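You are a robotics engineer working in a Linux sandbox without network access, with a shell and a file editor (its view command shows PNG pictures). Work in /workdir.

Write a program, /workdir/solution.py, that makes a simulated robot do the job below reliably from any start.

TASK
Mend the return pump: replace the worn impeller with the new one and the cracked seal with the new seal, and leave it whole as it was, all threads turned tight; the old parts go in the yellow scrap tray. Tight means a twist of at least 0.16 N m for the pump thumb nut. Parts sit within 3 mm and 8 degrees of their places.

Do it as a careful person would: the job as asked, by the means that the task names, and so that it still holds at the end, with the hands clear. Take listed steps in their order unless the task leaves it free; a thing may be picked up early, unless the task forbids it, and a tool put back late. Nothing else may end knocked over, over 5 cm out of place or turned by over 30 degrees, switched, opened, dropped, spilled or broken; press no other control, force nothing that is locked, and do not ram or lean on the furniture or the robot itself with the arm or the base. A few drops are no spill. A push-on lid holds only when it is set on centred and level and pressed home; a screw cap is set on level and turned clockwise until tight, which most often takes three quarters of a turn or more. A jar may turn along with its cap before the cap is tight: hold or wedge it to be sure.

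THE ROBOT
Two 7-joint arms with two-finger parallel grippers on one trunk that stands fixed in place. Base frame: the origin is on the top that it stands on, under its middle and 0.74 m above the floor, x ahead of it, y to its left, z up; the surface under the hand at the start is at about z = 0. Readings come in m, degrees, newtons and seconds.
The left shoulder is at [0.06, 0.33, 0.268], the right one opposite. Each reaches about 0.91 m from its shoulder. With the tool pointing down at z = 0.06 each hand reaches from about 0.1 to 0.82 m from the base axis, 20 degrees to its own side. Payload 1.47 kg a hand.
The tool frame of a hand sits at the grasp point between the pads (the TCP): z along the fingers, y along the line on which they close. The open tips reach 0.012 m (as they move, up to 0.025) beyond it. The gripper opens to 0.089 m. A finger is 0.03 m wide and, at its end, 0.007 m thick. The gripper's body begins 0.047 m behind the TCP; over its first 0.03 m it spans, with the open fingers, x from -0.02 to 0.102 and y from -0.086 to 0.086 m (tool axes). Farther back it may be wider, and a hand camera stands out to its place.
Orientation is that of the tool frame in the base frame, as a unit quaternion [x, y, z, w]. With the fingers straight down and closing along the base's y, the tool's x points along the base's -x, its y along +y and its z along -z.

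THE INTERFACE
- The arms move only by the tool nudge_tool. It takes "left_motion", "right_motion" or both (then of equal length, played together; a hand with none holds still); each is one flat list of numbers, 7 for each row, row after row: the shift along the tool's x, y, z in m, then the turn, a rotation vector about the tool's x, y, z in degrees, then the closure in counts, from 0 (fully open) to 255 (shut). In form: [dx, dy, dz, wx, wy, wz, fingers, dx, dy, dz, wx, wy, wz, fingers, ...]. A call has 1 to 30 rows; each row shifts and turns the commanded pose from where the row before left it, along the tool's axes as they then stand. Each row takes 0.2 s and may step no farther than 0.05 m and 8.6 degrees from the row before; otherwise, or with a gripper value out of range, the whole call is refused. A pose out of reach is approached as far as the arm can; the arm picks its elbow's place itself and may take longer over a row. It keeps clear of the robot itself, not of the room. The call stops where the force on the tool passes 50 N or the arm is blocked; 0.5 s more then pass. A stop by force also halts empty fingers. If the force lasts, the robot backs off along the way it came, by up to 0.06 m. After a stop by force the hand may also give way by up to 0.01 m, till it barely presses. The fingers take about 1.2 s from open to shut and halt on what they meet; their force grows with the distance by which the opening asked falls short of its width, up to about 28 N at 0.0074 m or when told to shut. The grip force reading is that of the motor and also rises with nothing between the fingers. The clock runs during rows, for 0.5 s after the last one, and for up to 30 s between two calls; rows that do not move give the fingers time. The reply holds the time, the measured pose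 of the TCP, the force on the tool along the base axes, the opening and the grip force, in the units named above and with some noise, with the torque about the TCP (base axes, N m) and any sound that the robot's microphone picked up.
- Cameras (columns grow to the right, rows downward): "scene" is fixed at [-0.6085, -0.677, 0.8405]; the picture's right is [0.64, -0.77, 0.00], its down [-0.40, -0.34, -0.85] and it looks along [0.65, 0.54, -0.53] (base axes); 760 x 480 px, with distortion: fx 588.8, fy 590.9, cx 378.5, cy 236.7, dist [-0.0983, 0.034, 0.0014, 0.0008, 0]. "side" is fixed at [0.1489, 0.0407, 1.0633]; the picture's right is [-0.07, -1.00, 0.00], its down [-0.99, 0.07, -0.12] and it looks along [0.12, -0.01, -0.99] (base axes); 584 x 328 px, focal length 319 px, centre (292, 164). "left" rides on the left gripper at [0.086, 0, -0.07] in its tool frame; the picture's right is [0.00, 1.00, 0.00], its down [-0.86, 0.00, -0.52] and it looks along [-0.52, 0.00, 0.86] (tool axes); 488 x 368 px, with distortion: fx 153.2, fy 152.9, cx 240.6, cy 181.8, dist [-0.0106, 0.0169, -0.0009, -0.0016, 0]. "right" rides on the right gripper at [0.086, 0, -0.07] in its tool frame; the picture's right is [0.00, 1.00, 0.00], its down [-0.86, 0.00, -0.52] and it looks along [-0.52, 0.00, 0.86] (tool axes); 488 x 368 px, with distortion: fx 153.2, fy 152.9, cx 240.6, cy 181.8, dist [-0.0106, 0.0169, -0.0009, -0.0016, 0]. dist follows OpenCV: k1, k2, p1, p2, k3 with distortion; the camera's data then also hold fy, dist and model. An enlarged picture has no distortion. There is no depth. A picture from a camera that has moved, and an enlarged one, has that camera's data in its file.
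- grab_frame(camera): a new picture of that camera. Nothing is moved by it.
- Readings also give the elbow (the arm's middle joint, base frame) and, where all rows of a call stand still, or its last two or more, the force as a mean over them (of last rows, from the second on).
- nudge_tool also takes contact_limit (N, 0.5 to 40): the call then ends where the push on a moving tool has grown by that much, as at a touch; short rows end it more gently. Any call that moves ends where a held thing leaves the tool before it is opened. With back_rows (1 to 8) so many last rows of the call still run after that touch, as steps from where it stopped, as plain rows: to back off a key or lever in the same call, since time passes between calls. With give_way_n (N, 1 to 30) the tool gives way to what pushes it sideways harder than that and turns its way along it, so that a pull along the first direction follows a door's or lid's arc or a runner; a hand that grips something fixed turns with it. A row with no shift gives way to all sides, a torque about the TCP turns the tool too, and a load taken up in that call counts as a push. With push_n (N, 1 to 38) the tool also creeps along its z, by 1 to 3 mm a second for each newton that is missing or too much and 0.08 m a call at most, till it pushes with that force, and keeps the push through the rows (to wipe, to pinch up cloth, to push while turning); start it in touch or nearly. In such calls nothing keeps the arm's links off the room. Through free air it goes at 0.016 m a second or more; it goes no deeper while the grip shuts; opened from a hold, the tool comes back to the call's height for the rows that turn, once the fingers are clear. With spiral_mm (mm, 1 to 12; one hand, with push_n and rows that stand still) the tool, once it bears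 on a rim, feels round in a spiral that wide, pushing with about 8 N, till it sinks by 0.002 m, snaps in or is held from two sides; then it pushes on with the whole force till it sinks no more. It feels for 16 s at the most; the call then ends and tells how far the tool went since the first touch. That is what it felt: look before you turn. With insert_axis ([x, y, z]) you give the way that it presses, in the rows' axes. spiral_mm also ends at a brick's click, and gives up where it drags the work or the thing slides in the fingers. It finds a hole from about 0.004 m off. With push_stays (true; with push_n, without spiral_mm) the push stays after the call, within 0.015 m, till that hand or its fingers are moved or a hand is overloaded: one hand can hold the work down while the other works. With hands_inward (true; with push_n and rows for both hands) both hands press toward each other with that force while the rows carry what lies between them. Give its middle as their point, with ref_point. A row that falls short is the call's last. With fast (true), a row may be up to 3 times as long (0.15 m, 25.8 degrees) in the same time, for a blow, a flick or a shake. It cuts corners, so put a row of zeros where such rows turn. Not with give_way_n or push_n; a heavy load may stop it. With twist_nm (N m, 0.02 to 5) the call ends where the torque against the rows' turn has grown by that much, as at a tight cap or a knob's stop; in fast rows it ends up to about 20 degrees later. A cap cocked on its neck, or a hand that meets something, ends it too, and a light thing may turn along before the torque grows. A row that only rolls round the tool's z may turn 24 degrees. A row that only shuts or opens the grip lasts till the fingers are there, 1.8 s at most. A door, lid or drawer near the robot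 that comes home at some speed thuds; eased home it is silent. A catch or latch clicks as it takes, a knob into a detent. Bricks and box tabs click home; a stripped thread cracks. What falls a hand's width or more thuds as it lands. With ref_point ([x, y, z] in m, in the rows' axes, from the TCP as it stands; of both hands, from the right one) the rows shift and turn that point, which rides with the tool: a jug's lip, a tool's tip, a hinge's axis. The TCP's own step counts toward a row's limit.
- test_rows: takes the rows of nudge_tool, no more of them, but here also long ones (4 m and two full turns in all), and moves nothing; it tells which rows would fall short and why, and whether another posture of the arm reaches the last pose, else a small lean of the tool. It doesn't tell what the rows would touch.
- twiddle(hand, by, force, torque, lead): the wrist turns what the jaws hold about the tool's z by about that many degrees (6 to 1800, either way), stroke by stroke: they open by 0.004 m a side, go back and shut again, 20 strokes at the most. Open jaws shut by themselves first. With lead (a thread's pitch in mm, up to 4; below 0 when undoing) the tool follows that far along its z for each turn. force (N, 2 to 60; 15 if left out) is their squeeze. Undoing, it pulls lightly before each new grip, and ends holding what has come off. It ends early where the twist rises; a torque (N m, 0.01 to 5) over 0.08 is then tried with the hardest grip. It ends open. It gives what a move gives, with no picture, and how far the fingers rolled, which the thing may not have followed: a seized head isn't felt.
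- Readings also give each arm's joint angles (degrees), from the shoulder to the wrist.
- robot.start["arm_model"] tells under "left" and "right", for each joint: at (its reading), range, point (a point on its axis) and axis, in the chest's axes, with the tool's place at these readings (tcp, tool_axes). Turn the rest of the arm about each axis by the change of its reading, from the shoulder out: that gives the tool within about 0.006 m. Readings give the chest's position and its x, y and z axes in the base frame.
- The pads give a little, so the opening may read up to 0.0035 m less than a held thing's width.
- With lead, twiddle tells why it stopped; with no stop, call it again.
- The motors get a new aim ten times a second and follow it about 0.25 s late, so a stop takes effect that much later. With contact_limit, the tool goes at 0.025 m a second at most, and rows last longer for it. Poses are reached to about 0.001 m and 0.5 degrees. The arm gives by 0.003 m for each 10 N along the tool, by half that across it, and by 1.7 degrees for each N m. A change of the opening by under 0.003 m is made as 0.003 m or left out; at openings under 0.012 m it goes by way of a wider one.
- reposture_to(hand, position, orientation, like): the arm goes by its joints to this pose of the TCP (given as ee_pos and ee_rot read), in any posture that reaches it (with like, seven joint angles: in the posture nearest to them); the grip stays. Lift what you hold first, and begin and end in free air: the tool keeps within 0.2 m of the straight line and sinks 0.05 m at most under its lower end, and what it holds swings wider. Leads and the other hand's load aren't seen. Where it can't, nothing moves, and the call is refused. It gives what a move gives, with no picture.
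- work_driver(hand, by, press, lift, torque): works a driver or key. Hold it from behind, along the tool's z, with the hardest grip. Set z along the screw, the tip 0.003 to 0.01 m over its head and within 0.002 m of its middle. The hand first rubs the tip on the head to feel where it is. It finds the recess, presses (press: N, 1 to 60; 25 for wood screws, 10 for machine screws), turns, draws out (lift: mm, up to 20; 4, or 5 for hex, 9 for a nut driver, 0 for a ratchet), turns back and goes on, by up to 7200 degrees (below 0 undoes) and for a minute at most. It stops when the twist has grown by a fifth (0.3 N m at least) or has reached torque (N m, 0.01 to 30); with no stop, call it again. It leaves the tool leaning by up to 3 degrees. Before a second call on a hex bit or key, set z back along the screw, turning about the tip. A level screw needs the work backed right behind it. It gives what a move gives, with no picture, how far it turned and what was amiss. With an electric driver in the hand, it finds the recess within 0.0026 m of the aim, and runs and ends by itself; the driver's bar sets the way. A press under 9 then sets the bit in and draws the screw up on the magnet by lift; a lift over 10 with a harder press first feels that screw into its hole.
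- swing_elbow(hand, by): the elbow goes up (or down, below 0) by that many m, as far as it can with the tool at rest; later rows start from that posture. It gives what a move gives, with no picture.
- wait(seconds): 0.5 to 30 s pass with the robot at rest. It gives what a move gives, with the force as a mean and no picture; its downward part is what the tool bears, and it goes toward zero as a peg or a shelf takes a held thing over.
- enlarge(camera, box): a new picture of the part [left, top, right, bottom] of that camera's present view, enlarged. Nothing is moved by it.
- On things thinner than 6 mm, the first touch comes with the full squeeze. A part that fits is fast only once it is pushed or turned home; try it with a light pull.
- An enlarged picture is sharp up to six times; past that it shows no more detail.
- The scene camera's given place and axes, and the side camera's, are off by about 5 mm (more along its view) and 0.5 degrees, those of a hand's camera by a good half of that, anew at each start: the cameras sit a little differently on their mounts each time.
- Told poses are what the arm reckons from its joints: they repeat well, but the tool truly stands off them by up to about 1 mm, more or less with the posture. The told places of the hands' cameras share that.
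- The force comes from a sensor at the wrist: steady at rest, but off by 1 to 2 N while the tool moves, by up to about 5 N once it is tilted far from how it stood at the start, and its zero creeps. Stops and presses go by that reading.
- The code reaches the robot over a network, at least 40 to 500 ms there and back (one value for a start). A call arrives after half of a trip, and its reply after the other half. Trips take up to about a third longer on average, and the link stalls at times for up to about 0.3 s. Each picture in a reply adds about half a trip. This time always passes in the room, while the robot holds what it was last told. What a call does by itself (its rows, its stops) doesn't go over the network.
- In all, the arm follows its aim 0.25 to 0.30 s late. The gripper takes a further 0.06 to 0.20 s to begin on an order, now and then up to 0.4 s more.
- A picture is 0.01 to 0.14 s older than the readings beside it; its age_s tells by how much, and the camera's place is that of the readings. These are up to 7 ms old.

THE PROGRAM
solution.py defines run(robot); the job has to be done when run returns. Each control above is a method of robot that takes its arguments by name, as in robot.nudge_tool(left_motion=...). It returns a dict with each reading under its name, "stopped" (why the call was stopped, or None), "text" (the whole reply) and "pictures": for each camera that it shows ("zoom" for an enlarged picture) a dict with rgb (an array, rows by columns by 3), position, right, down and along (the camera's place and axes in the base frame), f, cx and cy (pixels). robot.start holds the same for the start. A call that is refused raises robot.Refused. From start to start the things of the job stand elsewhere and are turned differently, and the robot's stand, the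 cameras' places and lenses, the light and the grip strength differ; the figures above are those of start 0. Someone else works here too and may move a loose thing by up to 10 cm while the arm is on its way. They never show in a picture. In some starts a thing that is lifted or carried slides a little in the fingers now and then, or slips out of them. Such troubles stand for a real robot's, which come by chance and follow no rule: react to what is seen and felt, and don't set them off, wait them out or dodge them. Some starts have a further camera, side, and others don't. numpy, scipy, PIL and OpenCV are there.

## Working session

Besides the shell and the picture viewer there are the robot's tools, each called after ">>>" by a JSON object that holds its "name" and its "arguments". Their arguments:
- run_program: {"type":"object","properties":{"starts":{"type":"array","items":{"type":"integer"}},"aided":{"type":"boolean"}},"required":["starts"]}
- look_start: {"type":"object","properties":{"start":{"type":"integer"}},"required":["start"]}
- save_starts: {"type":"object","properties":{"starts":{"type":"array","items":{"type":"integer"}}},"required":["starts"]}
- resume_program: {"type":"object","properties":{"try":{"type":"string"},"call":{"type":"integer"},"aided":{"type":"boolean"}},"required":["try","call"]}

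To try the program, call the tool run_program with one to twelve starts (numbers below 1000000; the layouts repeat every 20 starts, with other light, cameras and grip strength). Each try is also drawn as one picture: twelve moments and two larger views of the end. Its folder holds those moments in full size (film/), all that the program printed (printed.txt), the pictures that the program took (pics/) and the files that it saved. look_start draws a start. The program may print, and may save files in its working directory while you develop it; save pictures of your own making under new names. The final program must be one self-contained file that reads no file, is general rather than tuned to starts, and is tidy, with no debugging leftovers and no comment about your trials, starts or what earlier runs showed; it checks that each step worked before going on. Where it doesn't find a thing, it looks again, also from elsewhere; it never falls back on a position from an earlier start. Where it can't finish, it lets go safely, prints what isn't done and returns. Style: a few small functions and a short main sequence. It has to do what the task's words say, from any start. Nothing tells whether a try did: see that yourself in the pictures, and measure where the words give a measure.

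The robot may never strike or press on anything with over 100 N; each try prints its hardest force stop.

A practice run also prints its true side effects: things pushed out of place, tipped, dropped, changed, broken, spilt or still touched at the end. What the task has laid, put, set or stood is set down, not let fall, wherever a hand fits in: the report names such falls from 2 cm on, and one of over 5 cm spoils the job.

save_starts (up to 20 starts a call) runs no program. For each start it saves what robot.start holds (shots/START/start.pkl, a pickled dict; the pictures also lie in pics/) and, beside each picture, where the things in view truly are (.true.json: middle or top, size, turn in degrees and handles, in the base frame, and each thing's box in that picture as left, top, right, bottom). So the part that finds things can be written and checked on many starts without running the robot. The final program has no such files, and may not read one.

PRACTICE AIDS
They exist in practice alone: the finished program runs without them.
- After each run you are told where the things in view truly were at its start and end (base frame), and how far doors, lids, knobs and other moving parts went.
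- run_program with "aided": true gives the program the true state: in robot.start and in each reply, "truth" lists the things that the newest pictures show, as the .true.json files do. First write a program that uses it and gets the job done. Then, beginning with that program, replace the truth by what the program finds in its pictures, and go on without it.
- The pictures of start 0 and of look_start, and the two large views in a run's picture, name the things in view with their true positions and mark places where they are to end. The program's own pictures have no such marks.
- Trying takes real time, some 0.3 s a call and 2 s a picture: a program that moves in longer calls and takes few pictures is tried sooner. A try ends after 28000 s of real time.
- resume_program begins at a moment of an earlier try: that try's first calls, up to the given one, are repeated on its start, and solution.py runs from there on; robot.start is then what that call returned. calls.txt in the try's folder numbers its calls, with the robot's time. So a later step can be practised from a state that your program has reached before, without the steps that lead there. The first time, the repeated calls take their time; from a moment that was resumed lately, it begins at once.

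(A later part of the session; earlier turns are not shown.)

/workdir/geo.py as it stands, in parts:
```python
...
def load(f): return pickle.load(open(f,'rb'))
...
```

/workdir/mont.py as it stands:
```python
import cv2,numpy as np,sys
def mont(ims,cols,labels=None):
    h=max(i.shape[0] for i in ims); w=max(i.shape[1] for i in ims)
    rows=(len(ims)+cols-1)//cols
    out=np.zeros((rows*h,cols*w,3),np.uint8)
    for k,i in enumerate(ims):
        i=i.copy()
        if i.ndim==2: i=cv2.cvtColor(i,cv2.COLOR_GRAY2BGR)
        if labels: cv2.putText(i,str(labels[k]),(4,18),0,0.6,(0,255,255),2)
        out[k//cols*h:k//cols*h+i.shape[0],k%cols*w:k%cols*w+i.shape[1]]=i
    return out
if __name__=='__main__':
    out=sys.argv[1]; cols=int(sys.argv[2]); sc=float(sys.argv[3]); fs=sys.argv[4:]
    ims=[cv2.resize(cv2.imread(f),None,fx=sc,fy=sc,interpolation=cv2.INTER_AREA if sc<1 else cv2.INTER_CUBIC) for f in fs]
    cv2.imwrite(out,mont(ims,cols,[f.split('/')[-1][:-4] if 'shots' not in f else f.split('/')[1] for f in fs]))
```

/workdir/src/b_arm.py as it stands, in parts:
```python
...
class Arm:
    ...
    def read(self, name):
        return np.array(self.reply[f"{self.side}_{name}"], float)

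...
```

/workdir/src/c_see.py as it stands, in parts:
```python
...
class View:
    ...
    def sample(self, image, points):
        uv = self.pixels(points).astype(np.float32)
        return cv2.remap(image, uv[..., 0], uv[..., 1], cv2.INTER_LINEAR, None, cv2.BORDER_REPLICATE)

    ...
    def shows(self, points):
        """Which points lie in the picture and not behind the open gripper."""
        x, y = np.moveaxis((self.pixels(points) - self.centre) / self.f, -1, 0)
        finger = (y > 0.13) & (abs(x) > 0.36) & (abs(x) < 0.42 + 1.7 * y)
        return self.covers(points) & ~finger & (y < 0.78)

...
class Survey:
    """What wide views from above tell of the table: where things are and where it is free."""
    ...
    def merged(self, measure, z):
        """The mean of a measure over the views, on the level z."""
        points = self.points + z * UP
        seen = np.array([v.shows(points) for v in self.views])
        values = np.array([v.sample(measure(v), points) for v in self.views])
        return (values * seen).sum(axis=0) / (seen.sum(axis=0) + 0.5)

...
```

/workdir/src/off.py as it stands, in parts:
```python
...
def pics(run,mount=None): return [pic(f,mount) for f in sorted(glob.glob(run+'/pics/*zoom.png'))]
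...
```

>>> {"name": "run_program", "arguments": {"starts": [2,3,6,7,9,11,14,16,17,18,19], "aided": true}}

```text
start 2: the program ran to its end; ended at 1353 s after 693 calls; force stops 0; side effects: none; picture: runs/036_start2/film.png
truly, at the start (base frame, m): new seal middle [0.204, -0.356, 0.02], turned -111.0 degrees; new impeller middle [0.12, -0.129, 0.026], turned 124.0 degrees; pump cover middle [0.097, -0.03, 0.108], turned -90.0 degrees; pump thumb nut middle [0.11, 0.018, 0.118], turned -90.0 degrees; pump thumb nut middle [0.11, -0.078, 0.118], turned -90.0 degrees; svc scrap top [0.214, 0.275, 0.004], turned -87.0 degrees; pump leaflet middle [0.452, -0.098, 0.133], turned -96.0 degrees; spares board middle [0.218, -0.319, 0.016], turned -111.0 degrees
truly, at the end (base frame, m): new seal middle [0.11, -0.031, 0.081], turned 173.0 degrees; new impeller middle [0.11, -0.03, 0.07], turned 154.0 degrees; pump cover middle [0.098, -0.03, 0.108], turned -90.0 degrees; pump thumb nut middle [0.11, 0.018, 0.118], turned -83.0 degrees; pump thumb nut middle [0.11, -0.078, 0.118], turned -91.0 degrees; worn impeller middle [0.212, 0.318, 0.03], turned -120.0 degrees; cracked seal middle [0.219, 0.24, 0.007], turned -126.0 degrees; svc scrap top [0.214, 0.276, 0.004], turned -87.0 degrees
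Trouble: the thumb nut is not in the fingers
The pump is mended.

start 3: the program ran to its end; ended at 1574 s after 831 calls; force stops 0; side effects: none; picture: runs/036_start3/film.png
truly, at the start (base frame, m): new seal middle [0.331, -0.176, 0.02], turned -94.0 degrees; new impeller middle [0.195, -0.223, 0.026], turned 57.0 degrees; pump cover middle [0.197, 0.07, 0.108], turned -90.0 degrees; pump thumb nut middle [0.21, 0.118, 0.118], turned -90.0 degrees; pump thumb nut middle [0.21, 0.022, 0.118], turned -90.0 degrees; svc scrap top [0.393, 0.332, 0.004], turned -100.0 degrees; pump leaflet middle [0.584, -0.003, 0.133], turned -102.0 degrees; spares board middle [0.333, -0.136, 0.016], turned -94.0 degrees; yellow scrap tray middle [0.393, 0.332, 0.015], turned -100.0 degrees
truly, at the end (base frame, m): new seal middle [0.211, 0.07, 0.081], turned -71.0 degrees; new impeller middle [0.21, 0.07, 0.07], turned 72.0 degrees; pump cover middle [0.197, 0.07, 0.108], turned -90.0 degrees; pump thumb nut middle [0.21, 0.118, 0.118], turned -48.0 degrees; pump thumb nut middle [0.21, 0.022, 0.118], turned 82.0 degrees; worn impeller middle [0.407, 0.368, 0.03], turned 16.0 degrees; cracked seal middle [0.387, 0.295, 0.007], turned 45.0 degrees; svc scrap top [0.393, 0.331, 0.004], turned -99.0 degrees
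Trouble: the right arm did not get through: stopped in row 1 (right hand): the held thing left the tool; the commanded pose is now the measured one
Trouble: the cover is not in the fingers
Trouble: the cover does not go home
Trouble: the cover is not in the fingers
The pump is mended.

start 6: the program ran to its end; ended at 1222 s after 701 calls; force stops 0; side effects: none; picture: runs/036_start6/film.png
truly, at the start (base frame, m): new seal middle [0.217, -0.411, 0.02], turned -108.0 degrees; new impeller middle [0.363, -0.215, 0.026], turned 171.0 degrees; pump cover middle [0.197, -0.08, 0.108], turned -90.0 degrees; pump thumb nut middle [0.21, -0.032, 0.118], turned -90.0 degrees; pump thumb nut middle [0.21, -0.128, 0.118], turned -90.0 degrees; svc scrap top [0.279, 0.197, 0.004], turned -70.0 degrees; pump leaflet middle [0.584, -0.142, 0.133], turned -87.0 degrees; yellow scrap tray middle [0.279, 0.197, 0.015], turned -70.0 degrees; spares board middle [0.229, -0.373, 0.016], turned -108.0 degrees
truly, at the end (base frame, m): new seal middle [0.21, -0.08, 0.08], turned 177.0 degrees; new impeller middle [0.21, -0.08, 0.07], turned -159.0 degrees; pump cover middle [0.197, -0.08, 0.108], turned -90.0 degrees; pump thumb nut middle [0.21, -0.032, 0.118], turned -74.0 degrees; pump thumb nut middle [0.21, -0.128, 0.118], turned -65.0 degrees; worn impeller middle [0.267, 0.235, 0.03], turned -61.0 degrees; cracked seal middle [0.294, 0.165, 0.007], turned 1.0 degrees; svc scrap top [0.279, 0.196, 0.004], turned -70.0 degrees
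The pump is mended.

start 7: the program ran to its end; ended at 1127 s after 620 calls; force stops 0; side effects: none; picture: runs/036_start7/film.png
truly, at the start (base frame, m): new seal middle [0.284, -0.277, 0.02], turned -110.0 degrees; new impeller middle [0.319, 0.054, 0.026], turned -122.0 degrees; pump cover middle [0.197, 0.07, 0.108], turned -90.0 degrees; pump thumb nut middle [0.21, 0.118, 0.118], turned -90.0 degrees; pump thumb nut middle [0.21, 0.022, 0.118], turned -90.0 degrees; svc scrap top [0.375, 0.244, 0.004], turned -97.0 degrees; yellow scrap tray middle [0.375, 0.244, 0.015], turned -97.0 degrees; pump leaflet middle [0.589, -0.014, 0.133], turned -82.0 degrees; spares board middle [0.298, -0.24, 0.016], turned -110.0 degrees
truly, at the end (base frame, m): new seal middle [0.211, 0.069, 0.081], turned 178.0 degrees; new impeller middle [0.21, 0.07, 0.07], turned -32.0 degrees; pump cover middle [0.198, 0.07, 0.108], turned -90.0 degrees; pump thumb nut middle [0.21, 0.118, 0.118], turned -75.0 degrees; pump thumb nut middle [0.21, 0.022, 0.118], turned -70.0 degrees; svc scrap top [0.376, 0.244, 0.004], turned -97.0 degrees
The pump is mended.

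start 9: the program ran to its end; ended at 1155 s after 614 calls; force stops 0; side effects: none; picture: runs/036_start9/film.png
truly, at the start (base frame, m): new seal middle [0.27, -0.22, 0.02], turned -90.0 degrees; new impeller middle [0.164, -0.138, 0.026], turned 73.0 degrees; pump cover middle [0.147, 0.07, 0.108], turned -90.0 degrees; pump thumb nut middle [0.16, 0.118, 0.118], turned -90.0 degrees; pump thumb nut middle [0.16, 0.022, 0.118], turned -90.0 degrees; svc scrap top [0.259, 0.341, 0.004], turned -130.0 degrees; pump leaflet middle [0.467, -0.06, 0.133], turned -82.0 degrees; yellow scrap tray middle [0.259, 0.341, 0.015], turned -130.0 degrees; spares board middle [0.27, -0.18, 0.016], turned -90.0 degrees
truly, at the end (base frame, m): new seal middle [0.16, 0.07, 0.081], turned -135.0 degrees; new impeller middle [0.159, 0.07, 0.07], turned 104.0 degrees; pump cover middle [0.147, 0.07, 0.108], turned -90.0 degrees; pump thumb nut middle [0.16, 0.118, 0.118], turned -62.0 degrees; pump thumb nut middle [0.16, 0.022, 0.118], turned 70.0 degrees; worn impeller middle [0.281, 0.357, 0.02], turned -95.0 degrees; svc scrap top [0.259, 0.341, 0.004], turned -130.0 degrees
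The pump is mended.

start 11: the program ran to its end; ended at 1548 s after 766 calls; force stops 0; side effects: none; picture: runs/036_start11/film.png
truly, at the start (base frame, m): new seal middle [0.217, -0.229, 0.02], turned -78.0 degrees; new impeller middle [0.221, -0.027, 0.026], turned -127.0 degrees; pump cover middle [0.147, 0.02, 0.108], turned -90.0 degrees; pump thumb nut middle [0.16, 0.068, 0.118], turned -90.0 degrees; pump thumb nut middle [0.16, -0.028, 0.118], turned -90.0 degrees; svc scrap top [0.205, 0.251, 0.004], turned -110.0 degrees; pump leaflet middle [0.485, 0.101, 0.133], turned -76.0 degrees; spares board middle [0.209, -0.19, 0.016], turned -78.0 degrees; yellow scrap tray middle [0.205, 0.251, 0.015], turned -110.0 degrees
truly, at the end (base frame, m): new seal middle [0.16, 0.019, 0.08], turned -91.0 degrees; new impeller middle [0.161, 0.02, 0.07], turned -157.0 degrees; pump cover middle [0.147, 0.02, 0.108], turned -90.0 degrees; pump thumb nut middle [0.16, 0.068, 0.118], turned -121.0 degrees; pump thumb nut middle [0.16, -0.028, 0.118], turned -66.0 degrees; svc scrap top [0.205, 0.251, 0.004], turned -110.0 degrees
Trouble: the thumb nut is not in the fingers
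The pump is mended.

start 14: the program ran to its end; ended at 1406 s after 826 calls; force stops 0; side effects: none; picture: runs/036_start14/film.png
truly, at the start (base frame, m): new seal middle [0.237, -0.267, 0.02], turned -97.0 degrees; new impeller middle [0.126, -0.094, 0.026], turned -143.0 degrees; pump cover middle [0.147, 0.07, 0.108], turned -90.0 degrees; pump thumb nut middle [0.16, 0.118, 0.118], turned -90.0 degrees; pump thumb nut middle [0.16, 0.022, 0.118], turned -90.0 degrees; svc scrap top [0.192, 0.308, 0.004], turned -98.0 degrees; pump leaflet middle [0.448, 0.063, 0.133], turned -92.0 degrees; spares board middle [0.242, -0.227, 0.016], turned -97.0 degrees; yellow scrap tray middle [0.192, 0.308, 0.015], turned -98.0 degrees
truly, at the end (base frame, m): new seal middle [0.16, 0.07, 0.081], turned 135.0 degrees; new impeller middle [0.16, 0.071, 0.07], turned -113.0 degrees; pump cover middle [0.148, 0.07, 0.108], turned -90.0 degrees; pump thumb nut middle [0.16, 0.118, 0.118], turned -71.0 degrees; pump thumb nut middle [0.16, 0.022, 0.118], turned -75.0 degrees; worn impeller middle [0.193, 0.352, 0.03], turned -159.0 degrees; cracked seal middle [0.187, 0.274, 0.007], turned -158.0 degrees; svc scrap top [0.192, 0.309, 0.004], turned -98.0 degrees
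Trouble: the right arm did not get through: stopped in row 2 (right hand): the held thing left the tool; the commanded pose is now the measured one
Trouble: the new seal is not down in its place
Trouble: the right arm did not get through: stopped in row 5 (right hand): the held thing left the tool; the commanded pose is now the measured one
Trouble: the new seal is not in the fingers
Trouble: the cover is not to be seen where it was
The pump is mended.

start 16: the program ran to its end; ended at 1235 s after 695 calls; force stops 0; side effects: none; picture: runs/036_start16/film.png
truly, at the start (base frame, m): new seal middle [0.313, -0.153, 0.02], turned -94.0 degrees; new impeller middle [0.375, -0.252, 0.026], turned 33.0 degrees; pump cover middle [0.197, 0.07, 0.108], turned -90.0 degrees; pump thumb nut middle [0.21, 0.118, 0.118], turned -90.0 degrees; pump thumb nut middle [0.21, 0.022, 0.118], turned -90.0 degrees; svc scrap top [0.28, 0.259, 0.004], turned -61.0 degrees; spares board middle [0.316, -0.113, 0.016], turned -94.0 degrees; pump leaflet middle [0.537, 0.199, 0.133], turned -105.0 degrees; yellow scrap tray middle [0.28, 0.259, 0.015], turned -61.0 degrees
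truly, at the end (base frame, m): new seal middle [0.21, 0.07, 0.08], turned -4.0 degrees; new impeller middle [0.21, 0.07, 0.07], turned 92.0 degrees; pump cover middle [0.197, 0.071, 0.108], turned -90.0 degrees; pump thumb nut middle [0.21, 0.118, 0.118], turned 122.0 degrees; pump thumb nut middle [0.21, 0.022, 0.118], turned -57.0 degrees; worn impeller middle [0.265, 0.297, 0.03], turned -90.0 degrees; cracked seal middle [0.3, 0.228, 0.007], turned -115.0 degrees; svc scrap top [0.281, 0.26, 0.004], turned -60.0 degrees
The pump is mended.

start 17: the program ran to its end; ended at 1126 s after 579 calls; force stops 2, the hardest at 222 N; side effects: none; picture: runs/036_start17/film.png
truly, at the start (base frame, m): new seal middle [0.144, -0.224, 0.02], turned -101.0 degrees; new impeller middle [0.347, -0.237, 0.026], turned -84.0 degrees; pump cover middle [0.147, 0.07, 0.108], turned -90.0 degrees; pump thumb nut middle [0.16, 0.118, 0.118], turned -90.0 degrees; pump thumb nut middle [0.16, 0.022, 0.118], turned -90.0 degrees; svc scrap top [0.217, 0.325, 0.004], turned -73.0 degrees; pump leaflet middle [0.487, 0.09, 0.133], turned -106.0 degrees; yellow scrap tray middle [0.217, 0.325, 0.015], turned -73.0 degrees; spares board middle [0.151, -0.185, 0.016], turned -101.0 degrees
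truly, at the end (base frame, m): new seal middle [0.16, 0.07, 0.081], turned -162.0 degrees; new impeller middle [0.16, 0.07, 0.07], turned -23.0 degrees; pump cover middle [0.672, -0.17, 0.019], turned -74.0 degrees; pump thumb nut middle [0.311, 0.063, 0.009], turned -162.0 degrees; pump thumb nut middle [0.253, 0.083, 0.009], turned -170.0 degrees; svc scrap top [0.217, 0.325, 0.004], turned -73.0 degrees
Trouble: the right arm did not get through: stopped in row 16 (right hand): the held thing left the tool; the commanded pose is now the measured one
Trouble: the thumb nut is not in the fingers
Trouble: the right arm did not get through: stopped in row 3 (right hand): the held thing left the tool; the commanded pose is now the measured one
Trouble: the cover is not in the fingers
Trouble: something is in the way over the cover
Trouble: the right arm did not get through: it fell short
Trouble: the right arm did not get through: it fell short
Trouble: something is in the way of the fingers at the cover
Trouble: the cover is not in the fingers
Trouble: the right arm did not get through: it fell short
Trouble: the right arm did not get through: stopped in row 6 (right hand): the arm was blocked (hand on something outside); the commanded pose is now the measured one
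Not done: fit the cover, tighten the first nut, tighten the second nut, measure, measure

start 18: the program ran to its end; ended at 1365 s after 654 calls; force stops 0; side effects: none; picture: runs/036_start18/film.png
truly, at the start (base frame, m): new seal middle [0.262, -0.224, 0.02], turned -100.0 degrees; new impeller middle [0.057, -0.09, 0.026], turned -117.0 degrees; pump cover middle [0.147, 0.07, 0.108], turned -90.0 degrees; pump thumb nut middle [0.16, 0.118, 0.118], turned -90.0 degrees; pump thumb nut middle [0.16, 0.022, 0.118], turned -90.0 degrees; svc scrap top [0.215, 0.316, 0.004], turned -122.0 degrees; pump leaflet middle [0.469, 0.185, 0.133], turned -84.0 degrees; spares board middle [0.269, -0.185, 0.016], turned -100.0 degrees; yellow scrap tray middle [0.215, 0.316, 0.015], turned -122.0 degrees
truly, at the end (base frame, m): new seal middle [0.16, 0.07, 0.081], turned -143.0 degrees; new impeller middle [0.159, 0.07, 0.07], turned -102.0 degrees; pump cover middle [0.147, 0.07, 0.108], turned -90.0 degrees; pump thumb nut middle [0.16, 0.118, 0.118], turned -74.0 degrees; pump thumb nut middle [0.16, 0.022, 0.118], turned -165.0 degrees; worn impeller middle [0.235, 0.354, 0.03], turned -106.0 degrees; cracked seal middle [0.195, 0.287, 0.007], turned -149.0 degrees; svc scrap top [0.215, 0.316, 0.004], turned -122.0 degrees
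Trouble: the thumb nut is not in the fingers
The pump is mended.

start 19: the program ran to its end; ended at 1332 s after 705 calls; force stops 0; side effects: none; picture: runs/036_start19/film.png
truly, at the start (base frame, m): new seal middle [0.388, -0.307, 0.02], turned -68.0 degrees; new impeller middle [0.094, -0.165, 0.026], turned -28.0 degrees; pump cover middle [0.197, -0.03, 0.108], turned -90.0 degrees; pump thumb nut middle [0.21, 0.018, 0.118], turned -90.0 degrees; pump thumb nut middle [0.21, -0.078, 0.118], turned -90.0 degrees; svc scrap top [0.264, 0.265, 0.004], turned -93.0 degrees; pump leaflet middle [0.547, 0.083, 0.133], turned -102.0 degrees; spares board middle [0.373, -0.27, 0.016], turned -68.0 degrees; yellow scrap tray middle [0.264, 0.265, 0.015], turned -93.0 degrees
truly, at the end (base frame, m): new seal middle [0.211, -0.03, 0.081], turned -10.0 degrees; new impeller middle [0.21, -0.03, 0.07], turned -103.0 degrees; pump cover middle [0.198, -0.03, 0.108], turned -90.0 degrees; pump thumb nut middle [0.21, 0.018, 0.118], turned -73.0 degrees; pump thumb nut middle [0.21, -0.078, 0.118], turned -64.0 degrees; worn impeller middle [0.27, 0.307, 0.03], turned -105.0 degrees; cracked seal middle [0.263, 0.227, 0.007], turned -125.0 degrees; svc scrap top [0.264, 0.265, 0.004], turned -93.0 degrees
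The pump is mended.
```

```bash
cd /workdir; for s in 2 3 6 7 9 11 14 16 18 19; do echo $s $(grep -h MEASURE runs/036_start$s/log.txt | cut -d: -f2) "|" $(grep -h "^# in tray" runs/036_start$s/log.txt | awk '{print $NF}'); done; echo; sed -n '/STEP fit the cover/,$p' runs/036_start17/log.txt | grep "^# [Tfp]\|T pump cover" | sed 's/did not get through: stopped in row//; s/; the commanded.*//' | awk '/T pump cover/{last=$0; next} {if(last!=""){print last; last=""}; print}' | cut -c1-190 | head -50
```

```text
2 [-50, -5, 5, 11, 13, 14] [-31, -24, -8, -8, -4, -1] | 0.0 0.07 0.0 0.24
3 [-61, -3, -3, 1, 3, 6] [-46, -22, -7, -5, -4, -1] | 0.0 0.09 0.0 0.29
6 [-59, -5, 2, 7, 9, 10] [-30, -28, -11, -7, -6, -2] | 0.0 0.07 0.0 0.26
7 [-60, -10, -1, 8, 12, 15] [-56, -27, -12, -11, -7, -4] | 0.0 0.15 0.0 0.27
9 [-51, -12, -7, -5, -2, 5] [-61, -28, -15, -7, -2, -1] | 0.0 0.23 0.0 0.3
11 [-61, -2, -6, -6, 3, 8] [-55, -25, -20, -18, -14, -4] | 0.0 0.08 0.0 0.24
14 [-57, -16, -4, 8, 7, 9] [-60, -22, -9, 4, 3, 5] | 0.0 0.13 0.0 0.0 0.25
16 [-60, -10, -3, -9, 1, 4] [-57, -21, -24, -16, -18, -13] | 0.0 0.08 0.0 0.24
18 [-61, 3, 1, 4, 10, 13] [-29, -28, -24, -15, 0, 0] | 0.0 0.21 0.0 0.27
19 [-60, 0, 1, 1, 11, 14] [-71, -28, -27, -24, -19, -11] | 0.0 0.1 0.0 0.26

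# plan cover right 0.56 tests 2 [([0.503, -0.269, 0.059], -8, 0, 0, 0.0), ([0.161, 0.069, 0.142], 76, 0, 0, 0.4)]
   T pump cover [0.621, -0.189, 0.019] -61.0 135
# TROUBLE the right arm  3 (right hand): the held thing left the tool
   T pump cover [0.623, -0.189, 0.019] -60.0 136
# fit cover guess [ 0.503 -0.269  0.025] 3 score 0.09 [ 0.545 -0.233  0.049] 119
# fit cover guess [ 0.63  -0.18   0.008] 3 score 0.47 [ 0.604 -0.194  0.035] 135
# plan cover right 12.98 tests 2 [([0.599, -0.216, 0.029], -64, 45, 135, 0.94), ([0.398, -0.398, 0.072], 4, 45, 45, 0.0)]
   T pump cover [0.637, -0.192, 0.019] -74.0 137
# TROUBLE something is in the way over the cover
   T pump cover [0.642, -0.192, 0.019] -92.0 136
# fit cover guess [ 0.604 -0.194  0.035] 3 score 0.30 [ 0.623 -0.186  0.035] 136
# TROUBLE the right arm did not get through: it fell short
# TROUBLE the right arm did not get through: it fell short
# fit cover guess [ 0.604 -0.194  0.035] 3 score 0.44 [ 0.623 -0.185  0.035] 134
# plan cover right 12.63 tests 2 [([0.607, -0.201, 0.029], -17, 45, 134, 0.8), ([0.396, -0.393, 0.072], 26, 45, 44, 0.0)]
   T pump cover [0.652, -0.187, 0.019] -83.0 136
# TROUBLE something is in the way of the fingers at the cover
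# fit cover guess [ 0.623 -0.185  0.035] 3 score 0.44 [ 0.632 -0.183  0.035] 135
# plan cover right 12.19 tests 2 [([0.62, -0.202, 0.029], -33, 45, 135, 0.2), ([0.397, -0.395, 0.072], 19, 45, 45, 0.0)]
   T pump cover [0.672, -0.17, 0.019] -74.0 136
# TROUBLE the cover is not in the fingers
# fit cover guess [ 0.632 -0.183  0.035] 3 score 0.42 [ 0.651 -0.17   0.035] 135
# TROUBLE the right arm did not get through: it fell short
# TROUBLE the right arm  6 (right hand): the arm was blocked (hand on something outside)
```

View /workdir/runs/036_start17/film.png

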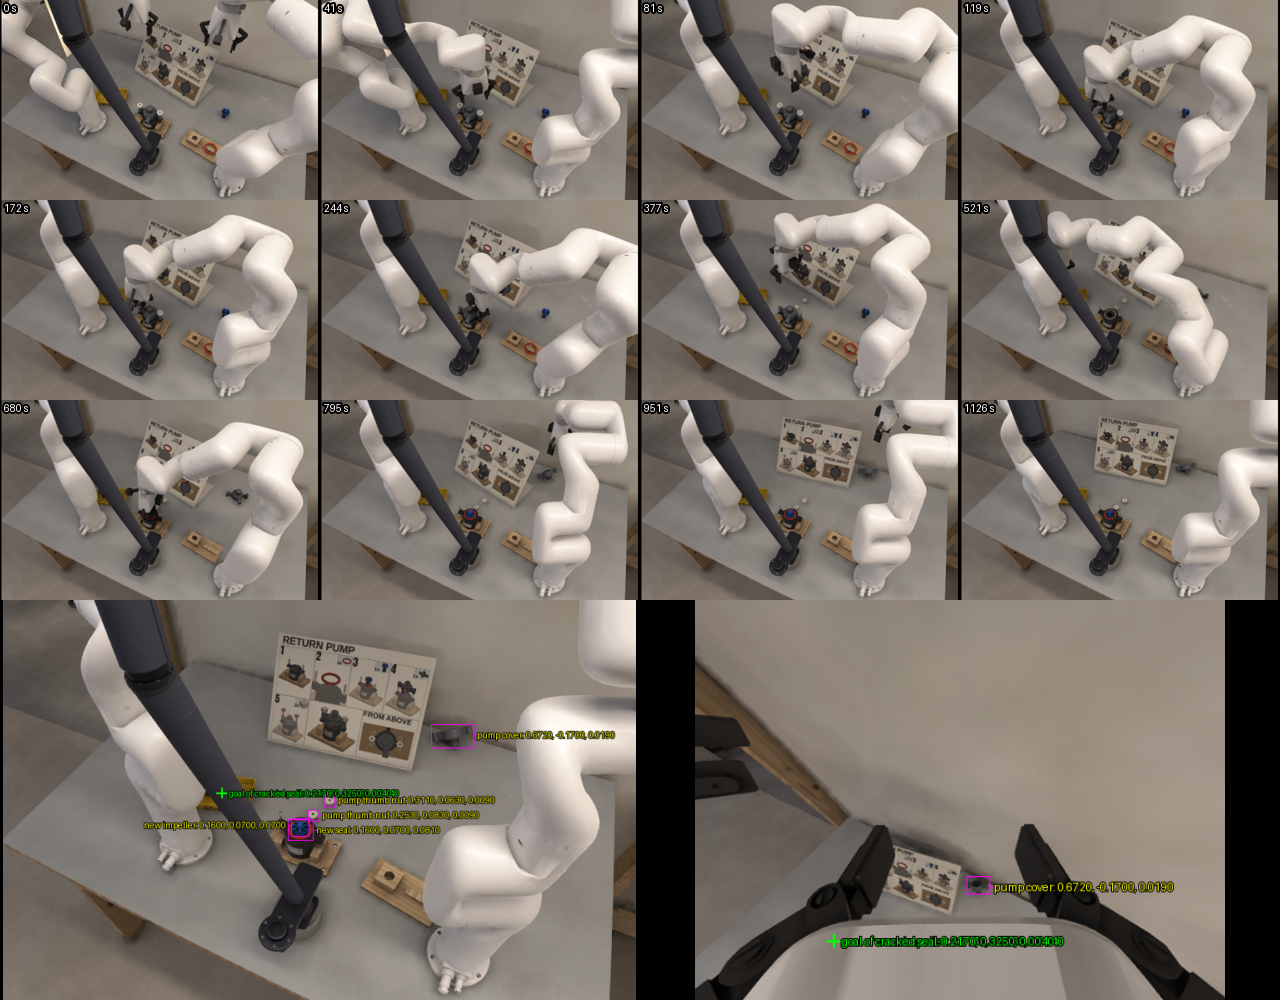

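```bash
cd /workdir; sed -n '/STEP fit the cover/,$p' runs/036_start17/log.txt | grep -B2 "fell short\|blocked\|force" | grep -v "^--\|^   T\|test\|pic\|TROUBLE.*blocked" | sed 's/; the commanded.*//; s/gap [0-9.]* [0-9.]* //' | cut -c1-200 | grep -v "TOUCH\|as much as" | head -24
cat > src/o_table.py <<'E'
exec(open('/workdir/src/off.py').read())
ims=[];L=[]
for run in sys.argv[1:]:
    V=pics(run)[:4]; S=Survey(V,None)
    rgb=np.stack([S.merged(lambda v:v.rgb[...,c],0) for c in (2,1,0)],-1).clip(0,255).astype(np.uint8)
    rgb[S.clutter]=rgb[S.clutter]//2+np.uint8([0,0,120])
    ims.append(cv2.resize(rgb[::-1,::-1],None,fx=1.1,fy=1.1)); L.append(run.split('start')[1])
cv2.imwrite('/tmp/m.png',mont(ims,5,L))
E
python3 src/o_table.py runs/036_start{2,3,6,7,9,11,14,16,17,18,19} runs/032_start{0,1,5,8,10,12,13,15} runs/031_start4
```

```text
450 nud r t 826.7 [0.5995, -0.2149, 0.0747] F [-0.1, -0.4, -0.1] q [121, -46, -116, 132, 14, 4, -82]  
479 rep l t 895.4 [0.4951, 0.1273, 0.8504] F [1.0, -1.1, -0.8] q [20, -2, 5, 45, 0, 67, 0]  
480 rep r t 897.3 [0.6437, -0.1634, 0.384] F [-1.4, -0.7, -1.1] q [16, 24, 0, 62, 0, 87, 0]  ['stops so far: 1, the hardest at 170 N', 'stopped (right hand): the force on the tool passed its limit at 
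487 nud r t 909.5 [0.6361, -0.1639, 0.1994] F [-16.6, 9.2, -0.4] q [21, 25, -6, 88, 1, 65, -2]  ['stops so far: 1, the hardest at 170 N']
# TROUBLE the right arm did not get through: it fell short
# STEP fit the cover after call 488
489 nud r t 912.8 [0.6308, -0.1713, 0.2835] F [-29.7, -0.5, -17.1] q [20, 25, -6, 74, 2, 82, -2]  ['stops so far: 1, the hardest at 170 N']
# TROUBLE the right arm did not get through: it fell short
511 nud r t 967.3 [0.6068, -0.2006, 0.0479] F [-0.1, -0.7, 2.1] q [148, -42, -132, 137, 18, -33, -48]  ['stops so far: 1, the hardest at 170 N']
512 nud r t 968.7 [0.6067, -0.2008, 0.0473] F [0.2, -0.5, -0.5] q [148, -42, -132, 137, 18, -33, -48] {'contact_limit': 4} ['stops so far: 1, the hardest at 170 N', "stopped in row 3 (right hand): the
533 nud r t 1025.6 [0.6195, -0.2007, 0.2005] F [0.1, -0.3, -0.2] q [118, -20, -103, 134, 28, 0, -57]  ['stops so far: 1, the hardest at 170 N']
534 nud r t 1028.2 [0.6203, -0.2017, 0.0749] F [-0.6, -0.2, -0.5] q [136, -42, -122, 134, 21, -19, -64]  ['stops so far: 1, the hardest at 170 N']
535 nud r t 1030.7 [0.6207, -0.2017, 0.0513] F [0.1, -0.2, -0.5] q [138, -46, -124, 133, 20, -22, -65] {'contact_limit': 4} ['stops so far: 1, the hardest at 170 N', "stopped in row 6 (right hand): th
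566 rep l t 1103.3 [0.496, 0.1269, 0.8497] F [1.0, -0.9, -1.0] q [16, -2, 8, 46, 1, 66, 0]  ['stops so far: 1, the hardest at 170 N']
567 rep r t 1105.2 [0.6571, -0.141, 0.4335] F [-13.9, -3.0, 3.4] q [17, 24, 1, 55, 0, 86, 0]  ['stops so far: 2, the hardest at 222 N', 'stopped (right hand): the force on the tool passed its limit at
574 nud r t 1117.5 [0.6391, -0.1386, 0.198] F [-26.0, 14.5, -0.5] q [22, 27, -4, 86, 0, 64, -3]  ['stops so far: 2, the hardest at 222 N']
# TROUBLE the right arm did not get through: it fell short
575 nud r t 1118.6 [0.6393, -0.139, 0.1979] F [-25.7, 14.2, -0.9] q [22, 27, -4, 87, 0, 64, -3]  ['stops so far: 2, the hardest at 222 N']
# STEP fit the cover after call 575
576 nud r t 1121.2 [0.6284, -0.1556, 0.2629] F [0.5, 0.2, -1.0] q [20, 28, -4, 72, 1, 84, -2]  ['stops so far: 3, the hardest at 222 N', 'stopped in row 6 (right hand): the arm was blocked (hand on so
```

View /tmp/m.png

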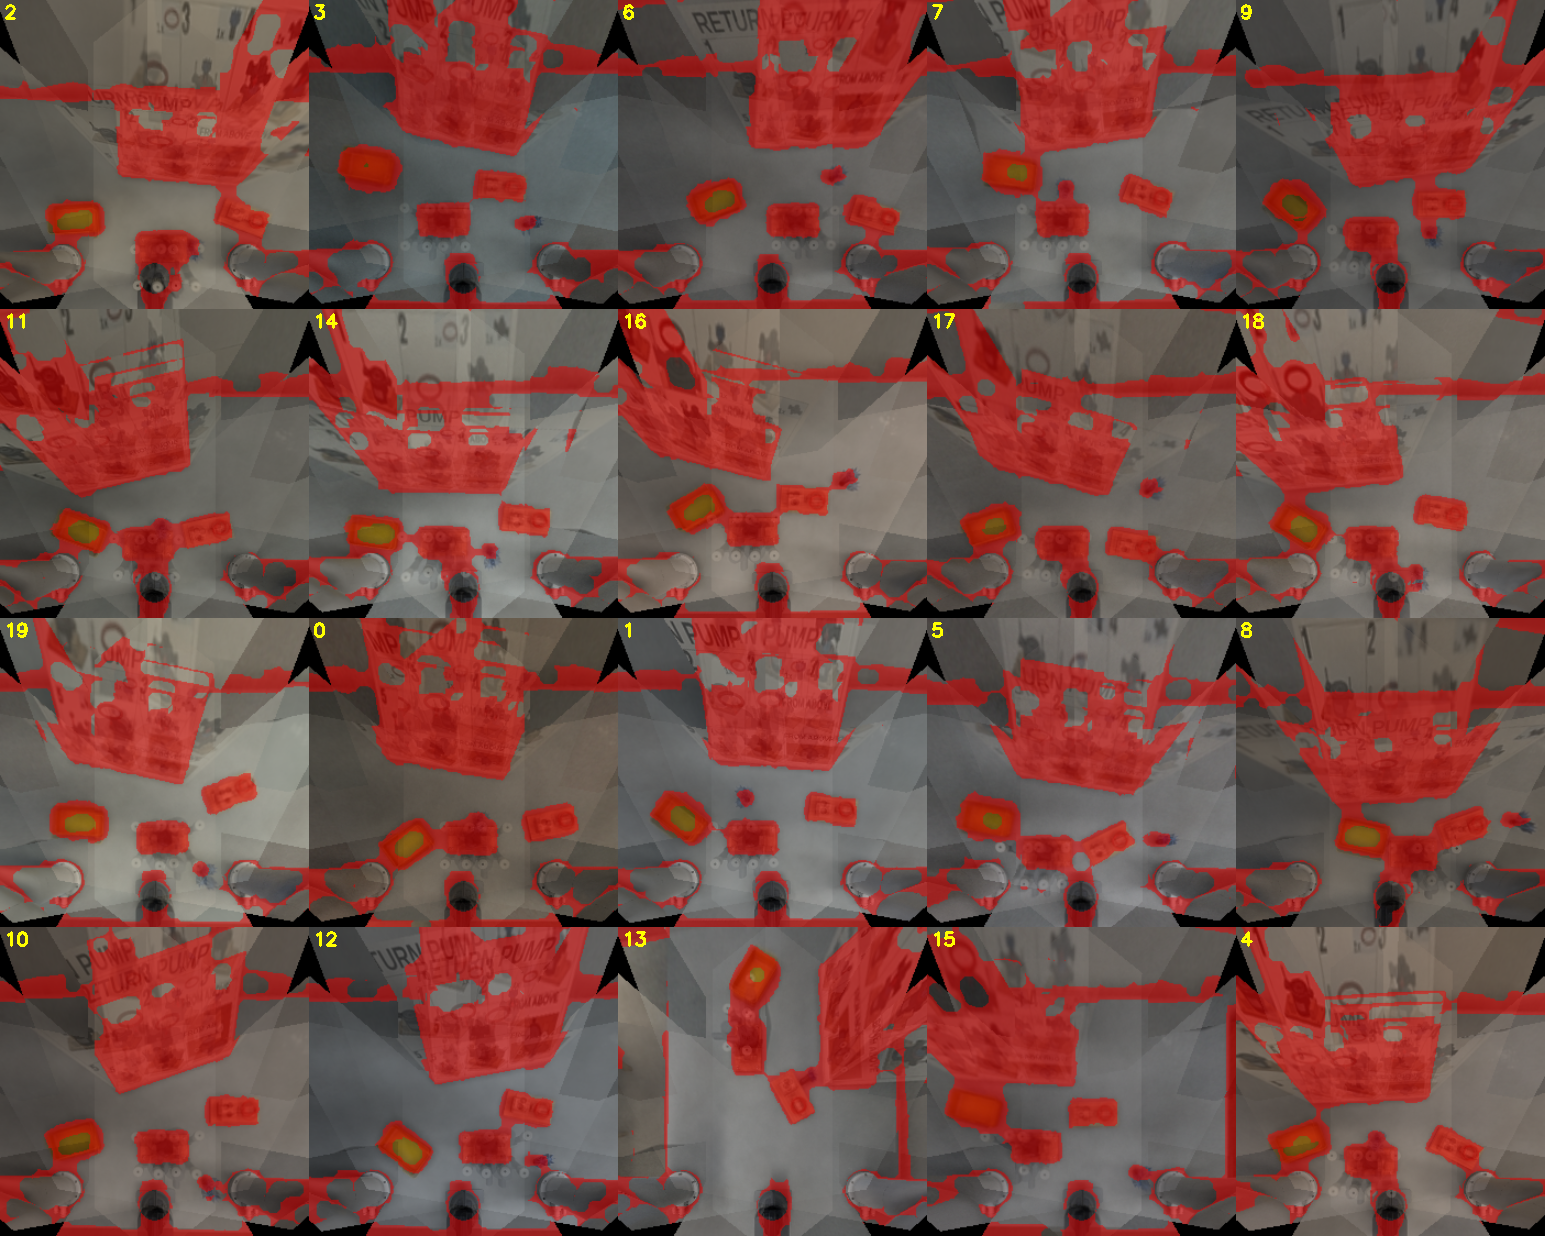

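```bash
cd /workdir; python3 - <<'E'
import json,glob
for f in glob.glob('/workdir/shots/17/pics/*scene.true.json'):
    for t in json.load(open(f))['things']:
        if 'leaflet' in t['name'] or 'cover' in t['name'] or 'board' in t['name']: print({k:v for k,v in t.items() if k!='box'})
E
grep -n "pic\|# fit" runs/036_start17/log.txt | awk '/pic/{n++} /fit cover/{print n, $0}' | cut -c1-100; ls runs/036_start17/pics/*zoom.png | sed -n '52,54p;58,60p' 
```

```text
{'name': 'pump cover', 'centre': [0.147, 0.07, 0.108], 'size': [0.114, 0.084, 0.05], 'yaw': -90.0, 'tilt': 0, 'foot_top_z': [0.083, 0.133]}
{'name': 'pump leaflet', 'centre': [0.487, 0.09, 0.133], 'size': [0.42, 0.193, 0.265], 'yaw': -106.0, 'tilt': 0, 'foot_top_z': [0.0, 0.265]}
{'name': 'spares board', 'centre': [0.151, -0.185, 0.016], 'size': [0.17, 0.09, 0.032], 'yaw': -101.0, 'tilt': 0, 'foot_top_z': [0.0, 0.032]}
44 556:# fit cover guess [ 0.503 -0.269  0.025] 3 score 0.09 [ 0.545 -0.233  0.049] 119
51 581:# fit cover guess [ 0.63  -0.18   0.008] 3 score 0.47 [ 0.604 -0.194  0.035] 135
54 612:# fit cover guess [ 0.604 -0.194  0.035] 3 score 0.30 [ 0.623 -0.186  0.035] 136
62 652:# fit cover guess [ 0.604 -0.194  0.035] 3 score 0.44 [ 0.623 -0.185  0.035] 134
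65 685:# fit cover guess [ 0.623 -0.185  0.035] 3 score 0.44 [ 0.632 -0.183  0.035] 135
68 719:# fit cover guess [ 0.632 -0.183  0.035] 3 score 0.42 [ 0.651 -0.17   0.035] 135
runs/036_start17/pics/513_zoom.png
runs/036_start17/pics/516_zoom.png
runs/036_start17/pics/519_zoom.png
runs/036_start17/pics/532_zoom.png
runs/036_start17/pics/539_zoom.png
runs/036_start17/pics/549_zoom.png
```

```bash
cd /workdir; ls runs/036_start17/pics/*zoom.png | sed -n '49,51p;63,65p' | xargs python3 mont.py /tmp/m.png 3 0.8
```

```text
(no output)
```

View /tmp/m.png

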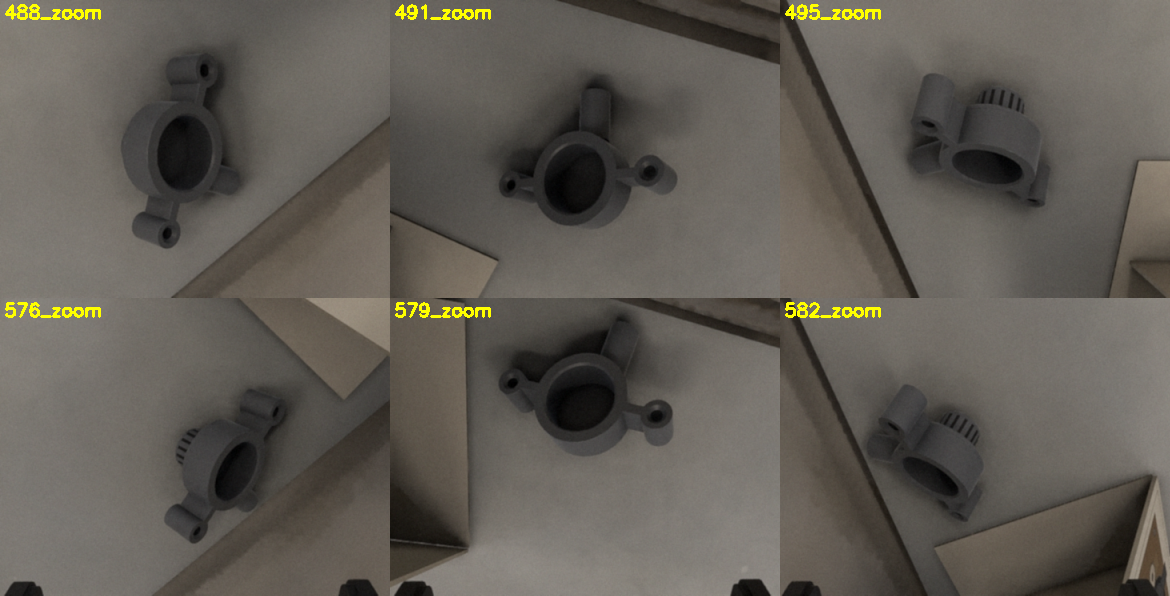

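```bash
cd /workdir; for s in 2 11 18; do echo == $s; grep -m1 -B9 "TROUBLE" runs/036_start$s/log.txt | grep -v "^# STEP" | cut -c1-100 | tail -7;  grep -A200 -m1 "TROUBLE" runs/036_start$s/log.txt | grep "^# [fp]" | head -5 | cut -c1-140; done; echo == 3; sed -n '/STEP take the cover/,/STEP tighten the first/p' runs/036_start3/log.txt | grep "^# [Tfpsht]\|T pump cover" | grep -v "tray\|seal\|star\|impeller" | sed 's/did not get through: stopped in row//; s/; the commanded.*//' | awk '/T pump cover/{last=$0; next} {if(last!=""){print last; last=""}; print}' | cut -c1-150 | head -44
```

```text
== 2
   T pump thumb nut [0.202, -0.14, 0.009] -161.0 0
485 nud l t 849.7 [0.2375, -0.105, 0.0481] F [0.1, 0.4, -0.3] gap 0.0308 0.2 q [74, 17, -6, 129, 3, 
   T pump thumb nut [0.2, -0.141, 0.009] -160.0 0
486 nud l t 850.7 [0.2384, -0.1055, 0.0483] F [0.2, 0.4, 0.0] gap 0.0308 0.2 q [74, 17, -6, 128, 3, 
487 nud l t 852.7 [0.2385, -0.1055, 0.0305] F [0.4, 0.5, -0.1] gap 0.0308 0.0 q [74, 20, -6, 129, 4,
488 nud l t 854.2 [0.2384, -0.1053, 0.0305] F [0.3, 0.6, 0.0] gap 0.0 22.5 q [74, 20, -6, 129, 4, 32
# TROUBLE the thumb nut is not in the fingers
# fit thumb nut guess [ 0.238 -0.105  0.008] 3 score 0.13 [ 0.228 -0.131  0.012] 74
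# fit thumb nut guess [ 0.21  -0.136  0.008] 3 score 0.68 [ 0.201 -0.14   0.008] 4
# plan thumb nut left 1.78 tests 2 [([0.2, -0.141, 0.03], -11, 0, 0, 0.06), ([0.111, -0.078, 0.14], 7, 0, 0, 1.72)]
# plan thumb nut left 1.91 tests 2 [([0.11, 0.018, 0.14], 9, 0, 0, 1.72), ([0.25, -0.08, 0.031], 25, 0, 0, 0.05)]
# plan thumb nut left 1.77 tests 2 [([0.111, -0.078, 0.14], 7, 0, 0, 1.72), ([0.25, -0.08, 0.031], 25, 0, 0, 0.05)]
== 11
# sight thumb nut 0.03 [ 0.5 -0.1  0. ]
475 nud r t 830.0 [0.2996, 0.0765, 0.0497] F [0.5, 0.1, 0.5] gap 0.0309 0.1 q [62, 17, -2, 128, 1, 3
   T pump thumb nut [0.325, 0.169, 0.009] 166.0 0
476 nud r t 831.1 [0.298, 0.0766, 0.0483] F [0.5, 0.1, 0.5] gap 0.0309 0.0 q [61, 17, -2, 128, 2, 35
477 nud r t 833.1 [0.298, 0.0763, 0.0297] F [0.5, 0.2, 0.5] gap 0.0309 0.1 q [61, 20, -2, 128, 2, 32
478 nud r t 834.8 [0.2979, 0.0764, 0.0299] F [0.6, 0.3, 0.2] gap 0.0 21.7 q [62, 20, -2, 128, 1, 32,
# TROUBLE the thumb nut is not in the fingers
# fit thumb nut guess [0.298 0.076 0.009] 3 score 0.03 [0.322 0.079 0.031] 62
# fit thumb nut guess [0.326 0.172 0.008] 3 score 0.69 [0.323 0.17  0.008] 3
# plan thumb nut right 1.78 tests 2 [([0.323, 0.169, 0.03], -32, 0, 0, 0.06), ([0.159, 0.069, 0.14], -14, 0, 0, 1.72)]
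# plan thumb nut left 1.77 tests 2 [([0.311, 0.004, 0.031], 23, 0, 0, 0.05), ([0.158, -0.027, 0.14], 16, 0, 0, 2.04)]
== 18
379 nud r t 654.8 [0.2991, 0.0171, 0.0484] F [0.3, -0.3, -0.1] gap 0.0307 0.0 q [64, 10, -8, 139, 2,
   T pump thumb nut [0.323, 0.098, 0.009] 163.0 0
380 nud r t 656.0 [0.2983, 0.018, 0.0485] F [0.3, -0.2, 0.0] gap 0.0307 0.1 q [64, 10, -8, 139, 2, 3
   T pump thumb nut [0.299, 0.125, 0.009] -162.0 0
381 nud r t 658.3 [0.2981, 0.0179, 0.0304] F [0.3, -0.1, -0.5] gap 0.0307 0.2 q [64, 13, -8, 139, 3,
382 nud r t 660.0 [0.2982, 0.0177, 0.0304] F [0.0, -0.3, 0.1] gap 0.0 23.0 q [63, 13, -8, 139, 4, 28
# TROUBLE the thumb nut is not in the fingers
# fit thumb nut guess [0.299 0.018 0.009] 3 score 0.02 [0.304 0.029 0.018] 82
# fit thumb nut guess [0.326 0.096 0.008] 3 score 0.72 [0.323 0.098 0.008] 3
# plan thumb nut right 2.05 tests 2 [([0.323, 0.098, 0.03], -76, 0, 0, 0.17), ([0.16, 0.023, 0.14], -16, 0, 0, 1.72)]
# plan thumb nut right 1.77 tests 2 [([0.299, 0.126, 0.031], -13, 0, 0, 0.05), ([0.16, 0.119, 0.14], -13, 0, 0, 1.72)]
== 3
# plan cover right 4.29 tests 2 [([0.211, 0.07, 0.142], 70, 0, 0, 4.17), ([0.431, -0.305, 0.059], -11, 0, 0, 0.0)]
   T pump cover [0.417, -0.308, 0.025] -75.0 0
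# set down 0.0013
# sight cover 0.03 [-0.6 -0.3  0.2]
# set down 0.0012
# set down -0.0044
# plan cover right 0.53 tests 2 [([0.43, -0.305, 0.059], -11, 0, 0, 0.0), ([0.209, 0.07, 0.142], 70, 0, 0, 0.4)]
# sight cover 0.03 [ 0.1 -0.  -0.3]
# sight cover 0.03 [-0.  -0.   0.1]
   T pump cover [0.453, -0.293, 0.025] -76.0 0
# TROUBLE the right arm  1 (right hand): the held thing left the tool
# fit cover guess [ 0.431 -0.306  0.025] 3 score 0.47 [ 0.453 -0.294  0.024] 1
# plan cover right 0.52 tests 2 [([0.466, -0.291, 0.058], -9, 0, 0, 0.0), ([0.211, 0.07, 0.142], 70, 0, 0, 0.4)]
# sight cover 0.03 [0.2 0.2 0.8]
# sight cover 0.03 [-0.  -0.2 -0.2]
   T pump cover [0.197, 0.069, 0.16] -90.0 1
# held cover [ 0.8 -0.2  0.2]
# twist 0.4
   T pump cover [0.197, 0.07, 0.108] -89.0 0
# home cover 0.0043
   T pump cover [0.196, 0.069, 0.108] -90.0 1
# home after spiral 0.0032
# TROUBLE the cover does not go home
   T pump cover [0.417, -0.308, 0.025] -74.0 0
# set down 0.0029
# fit cover guess [ 0.418 -0.308  0.025] 3 score 0.46 [ 0.418 -0.309  0.024] 0
# plan cover right 0.52 tests 2 [([0.431, -0.305, 0.058], -12, 0, 0, 0.0), ([0.211, 0.07, 0.142], 70, 0, 0, 0.4)]
# sight cover 0.03 [-0.   0.6  0.9]
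# sight cover 0.03 [ 0.1 -0.2 -0.1]
   T pump cover [0.338, -0.335, 0.025] -74.0 0
# TROUBLE the cover is not in the fingers
# fit cover guess [ 0.418 -0.308  0.025] 3 score 0.18 [ 0.403 -0.335  0.048] 90
# fit cover guess [ 0.342 -0.32   0.02 ] 3 score 0.46 [ 0.338 -0.336  0.024] 0
# plan cover right 0.85 tests 2 [([0.351, -0.332, 0.058], -17, 0, 0, 0.0), ([0.211, 0.07, 0.142], 70, 0, 0, 0.4)]
# sight cover 0.03 [0.1 0.2 0.8]
# sight cover 0.03 [ 0.1  0.  -0. ]
   T pump cover [0.197, 0.069, 0.157] -86.0 2
# held cover [ 0.4 -0.5 -0.8]
# twist 4.0
   T pump cover [0.197, 0.07, 0.108] -90.0 1
# home cover 0.0012
```

```bash
cd /workdir; cat > src/o_table.py <<'E'
exec(open('/workdir/src/off.py').read())
for run in sys.argv[1:]:
    V=pics(run)[:4]; S=Survey(V,None); out=[]
    seen=np.array([v.shows(S.points) for v in V])
    light=np.array([cv2.GaussianBlur(v.sample(v.light,S.points),(0,0),1) for v in V])
    for k in (0,1):
        g=np.tanh(np.gradient(light,axis=k+1)/0.03)*seen
        prof=g.sum(axis=(0,2-k))/(seen.sum(axis=(0,2-k))+60)
        t=S.points[:,0,0] if k==0 else S.points[0,:,1]
        pk=[(round(t[i],3),round(prof[i],2)) for i in range(1,len(t)-1) if abs(prof[i])>0.22 and abs(prof[i])>=abs(prof[max(i-3,0):i+4]).max()]
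        out.append(' '.join('%.2f:%.2f'%p for p in pk))
    print(run.split('start')[1],' X ',out[0],'  Y ',out[1])
E
python3 src/o_table.py runs/036_start{2,3,6,7,9,11,14,16,17,18,19} runs/032_start{0,1,5,8,10,12,13,15} runs/031_start4
```

```text
2  X  0.04:-0.24 0.11:-0.23 0.13:0.30 0.17:0.25 0.49:0.23   Y  -0.36:-0.22
3  X  -0.09:0.63 0.18:-0.26 0.76:-0.27   Y  0.08:0.23 0.26:-0.27
6  X  -0.09:0.56 0.17:-0.24 0.22:-0.32 0.97:0.24 1.00:-0.25   Y  
7  X  -0.09:0.46 0.34:0.24 0.78:0.25   Y  -0.03:-0.23 0.07:0.26
9  X  0.58:-0.23 0.71:-0.50 0.73:0.45 0.77:0.31   Y  -0.03:-0.23
11  X     Y  -0.05:-0.29
14  X  0.33:-0.22 0.50:0.25 0.71:-0.47 0.74:0.40 0.77:0.33   Y  
16  X  -0.09:0.61 0.22:-0.26 0.76:-0.42 0.79:0.29   Y  -0.03:-0.25
17  X  0.12:-0.23 0.21:0.27 0.71:-0.45 0.74:0.39   Y  -0.03:-0.22
18  X  0.70:-0.23 0.73:0.27   Y  -0.04:-0.25 0.24:-0.22
19  X  -0.09:0.49 0.21:-0.23 0.79:0.24   Y  -0.09:-0.27 -0.06:-0.25
0  X  -0.09:0.30 0.75:-0.24 0.81:0.26   Y  0.07:0.25
1  X  -0.09:0.56 0.22:-0.22 0.37:0.25   Y  -0.03:-0.24
5  X  0.64:-0.24   Y  
8  X  0.50:0.25 0.71:-0.42 0.73:0.51 0.77:0.28   Y  
10  X  -0.09:0.51 0.17:-0.27 0.76:-0.25   Y  0.03:0.25
12  X  -0.09:0.53 -0.03:-0.22 0.61:-0.23   Y  
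13  X     Y  -0.48:-0.38 -0.45:0.31 -0.18:-0.29 0.38:-0.67
15  X  -0.09:0.43 0.45:0.25 0.75:-0.40 0.79:0.40   Y  -0.53:0.64
4  X  0.11:-0.24 0.45:0.23   Y  0.24:-0.25
```

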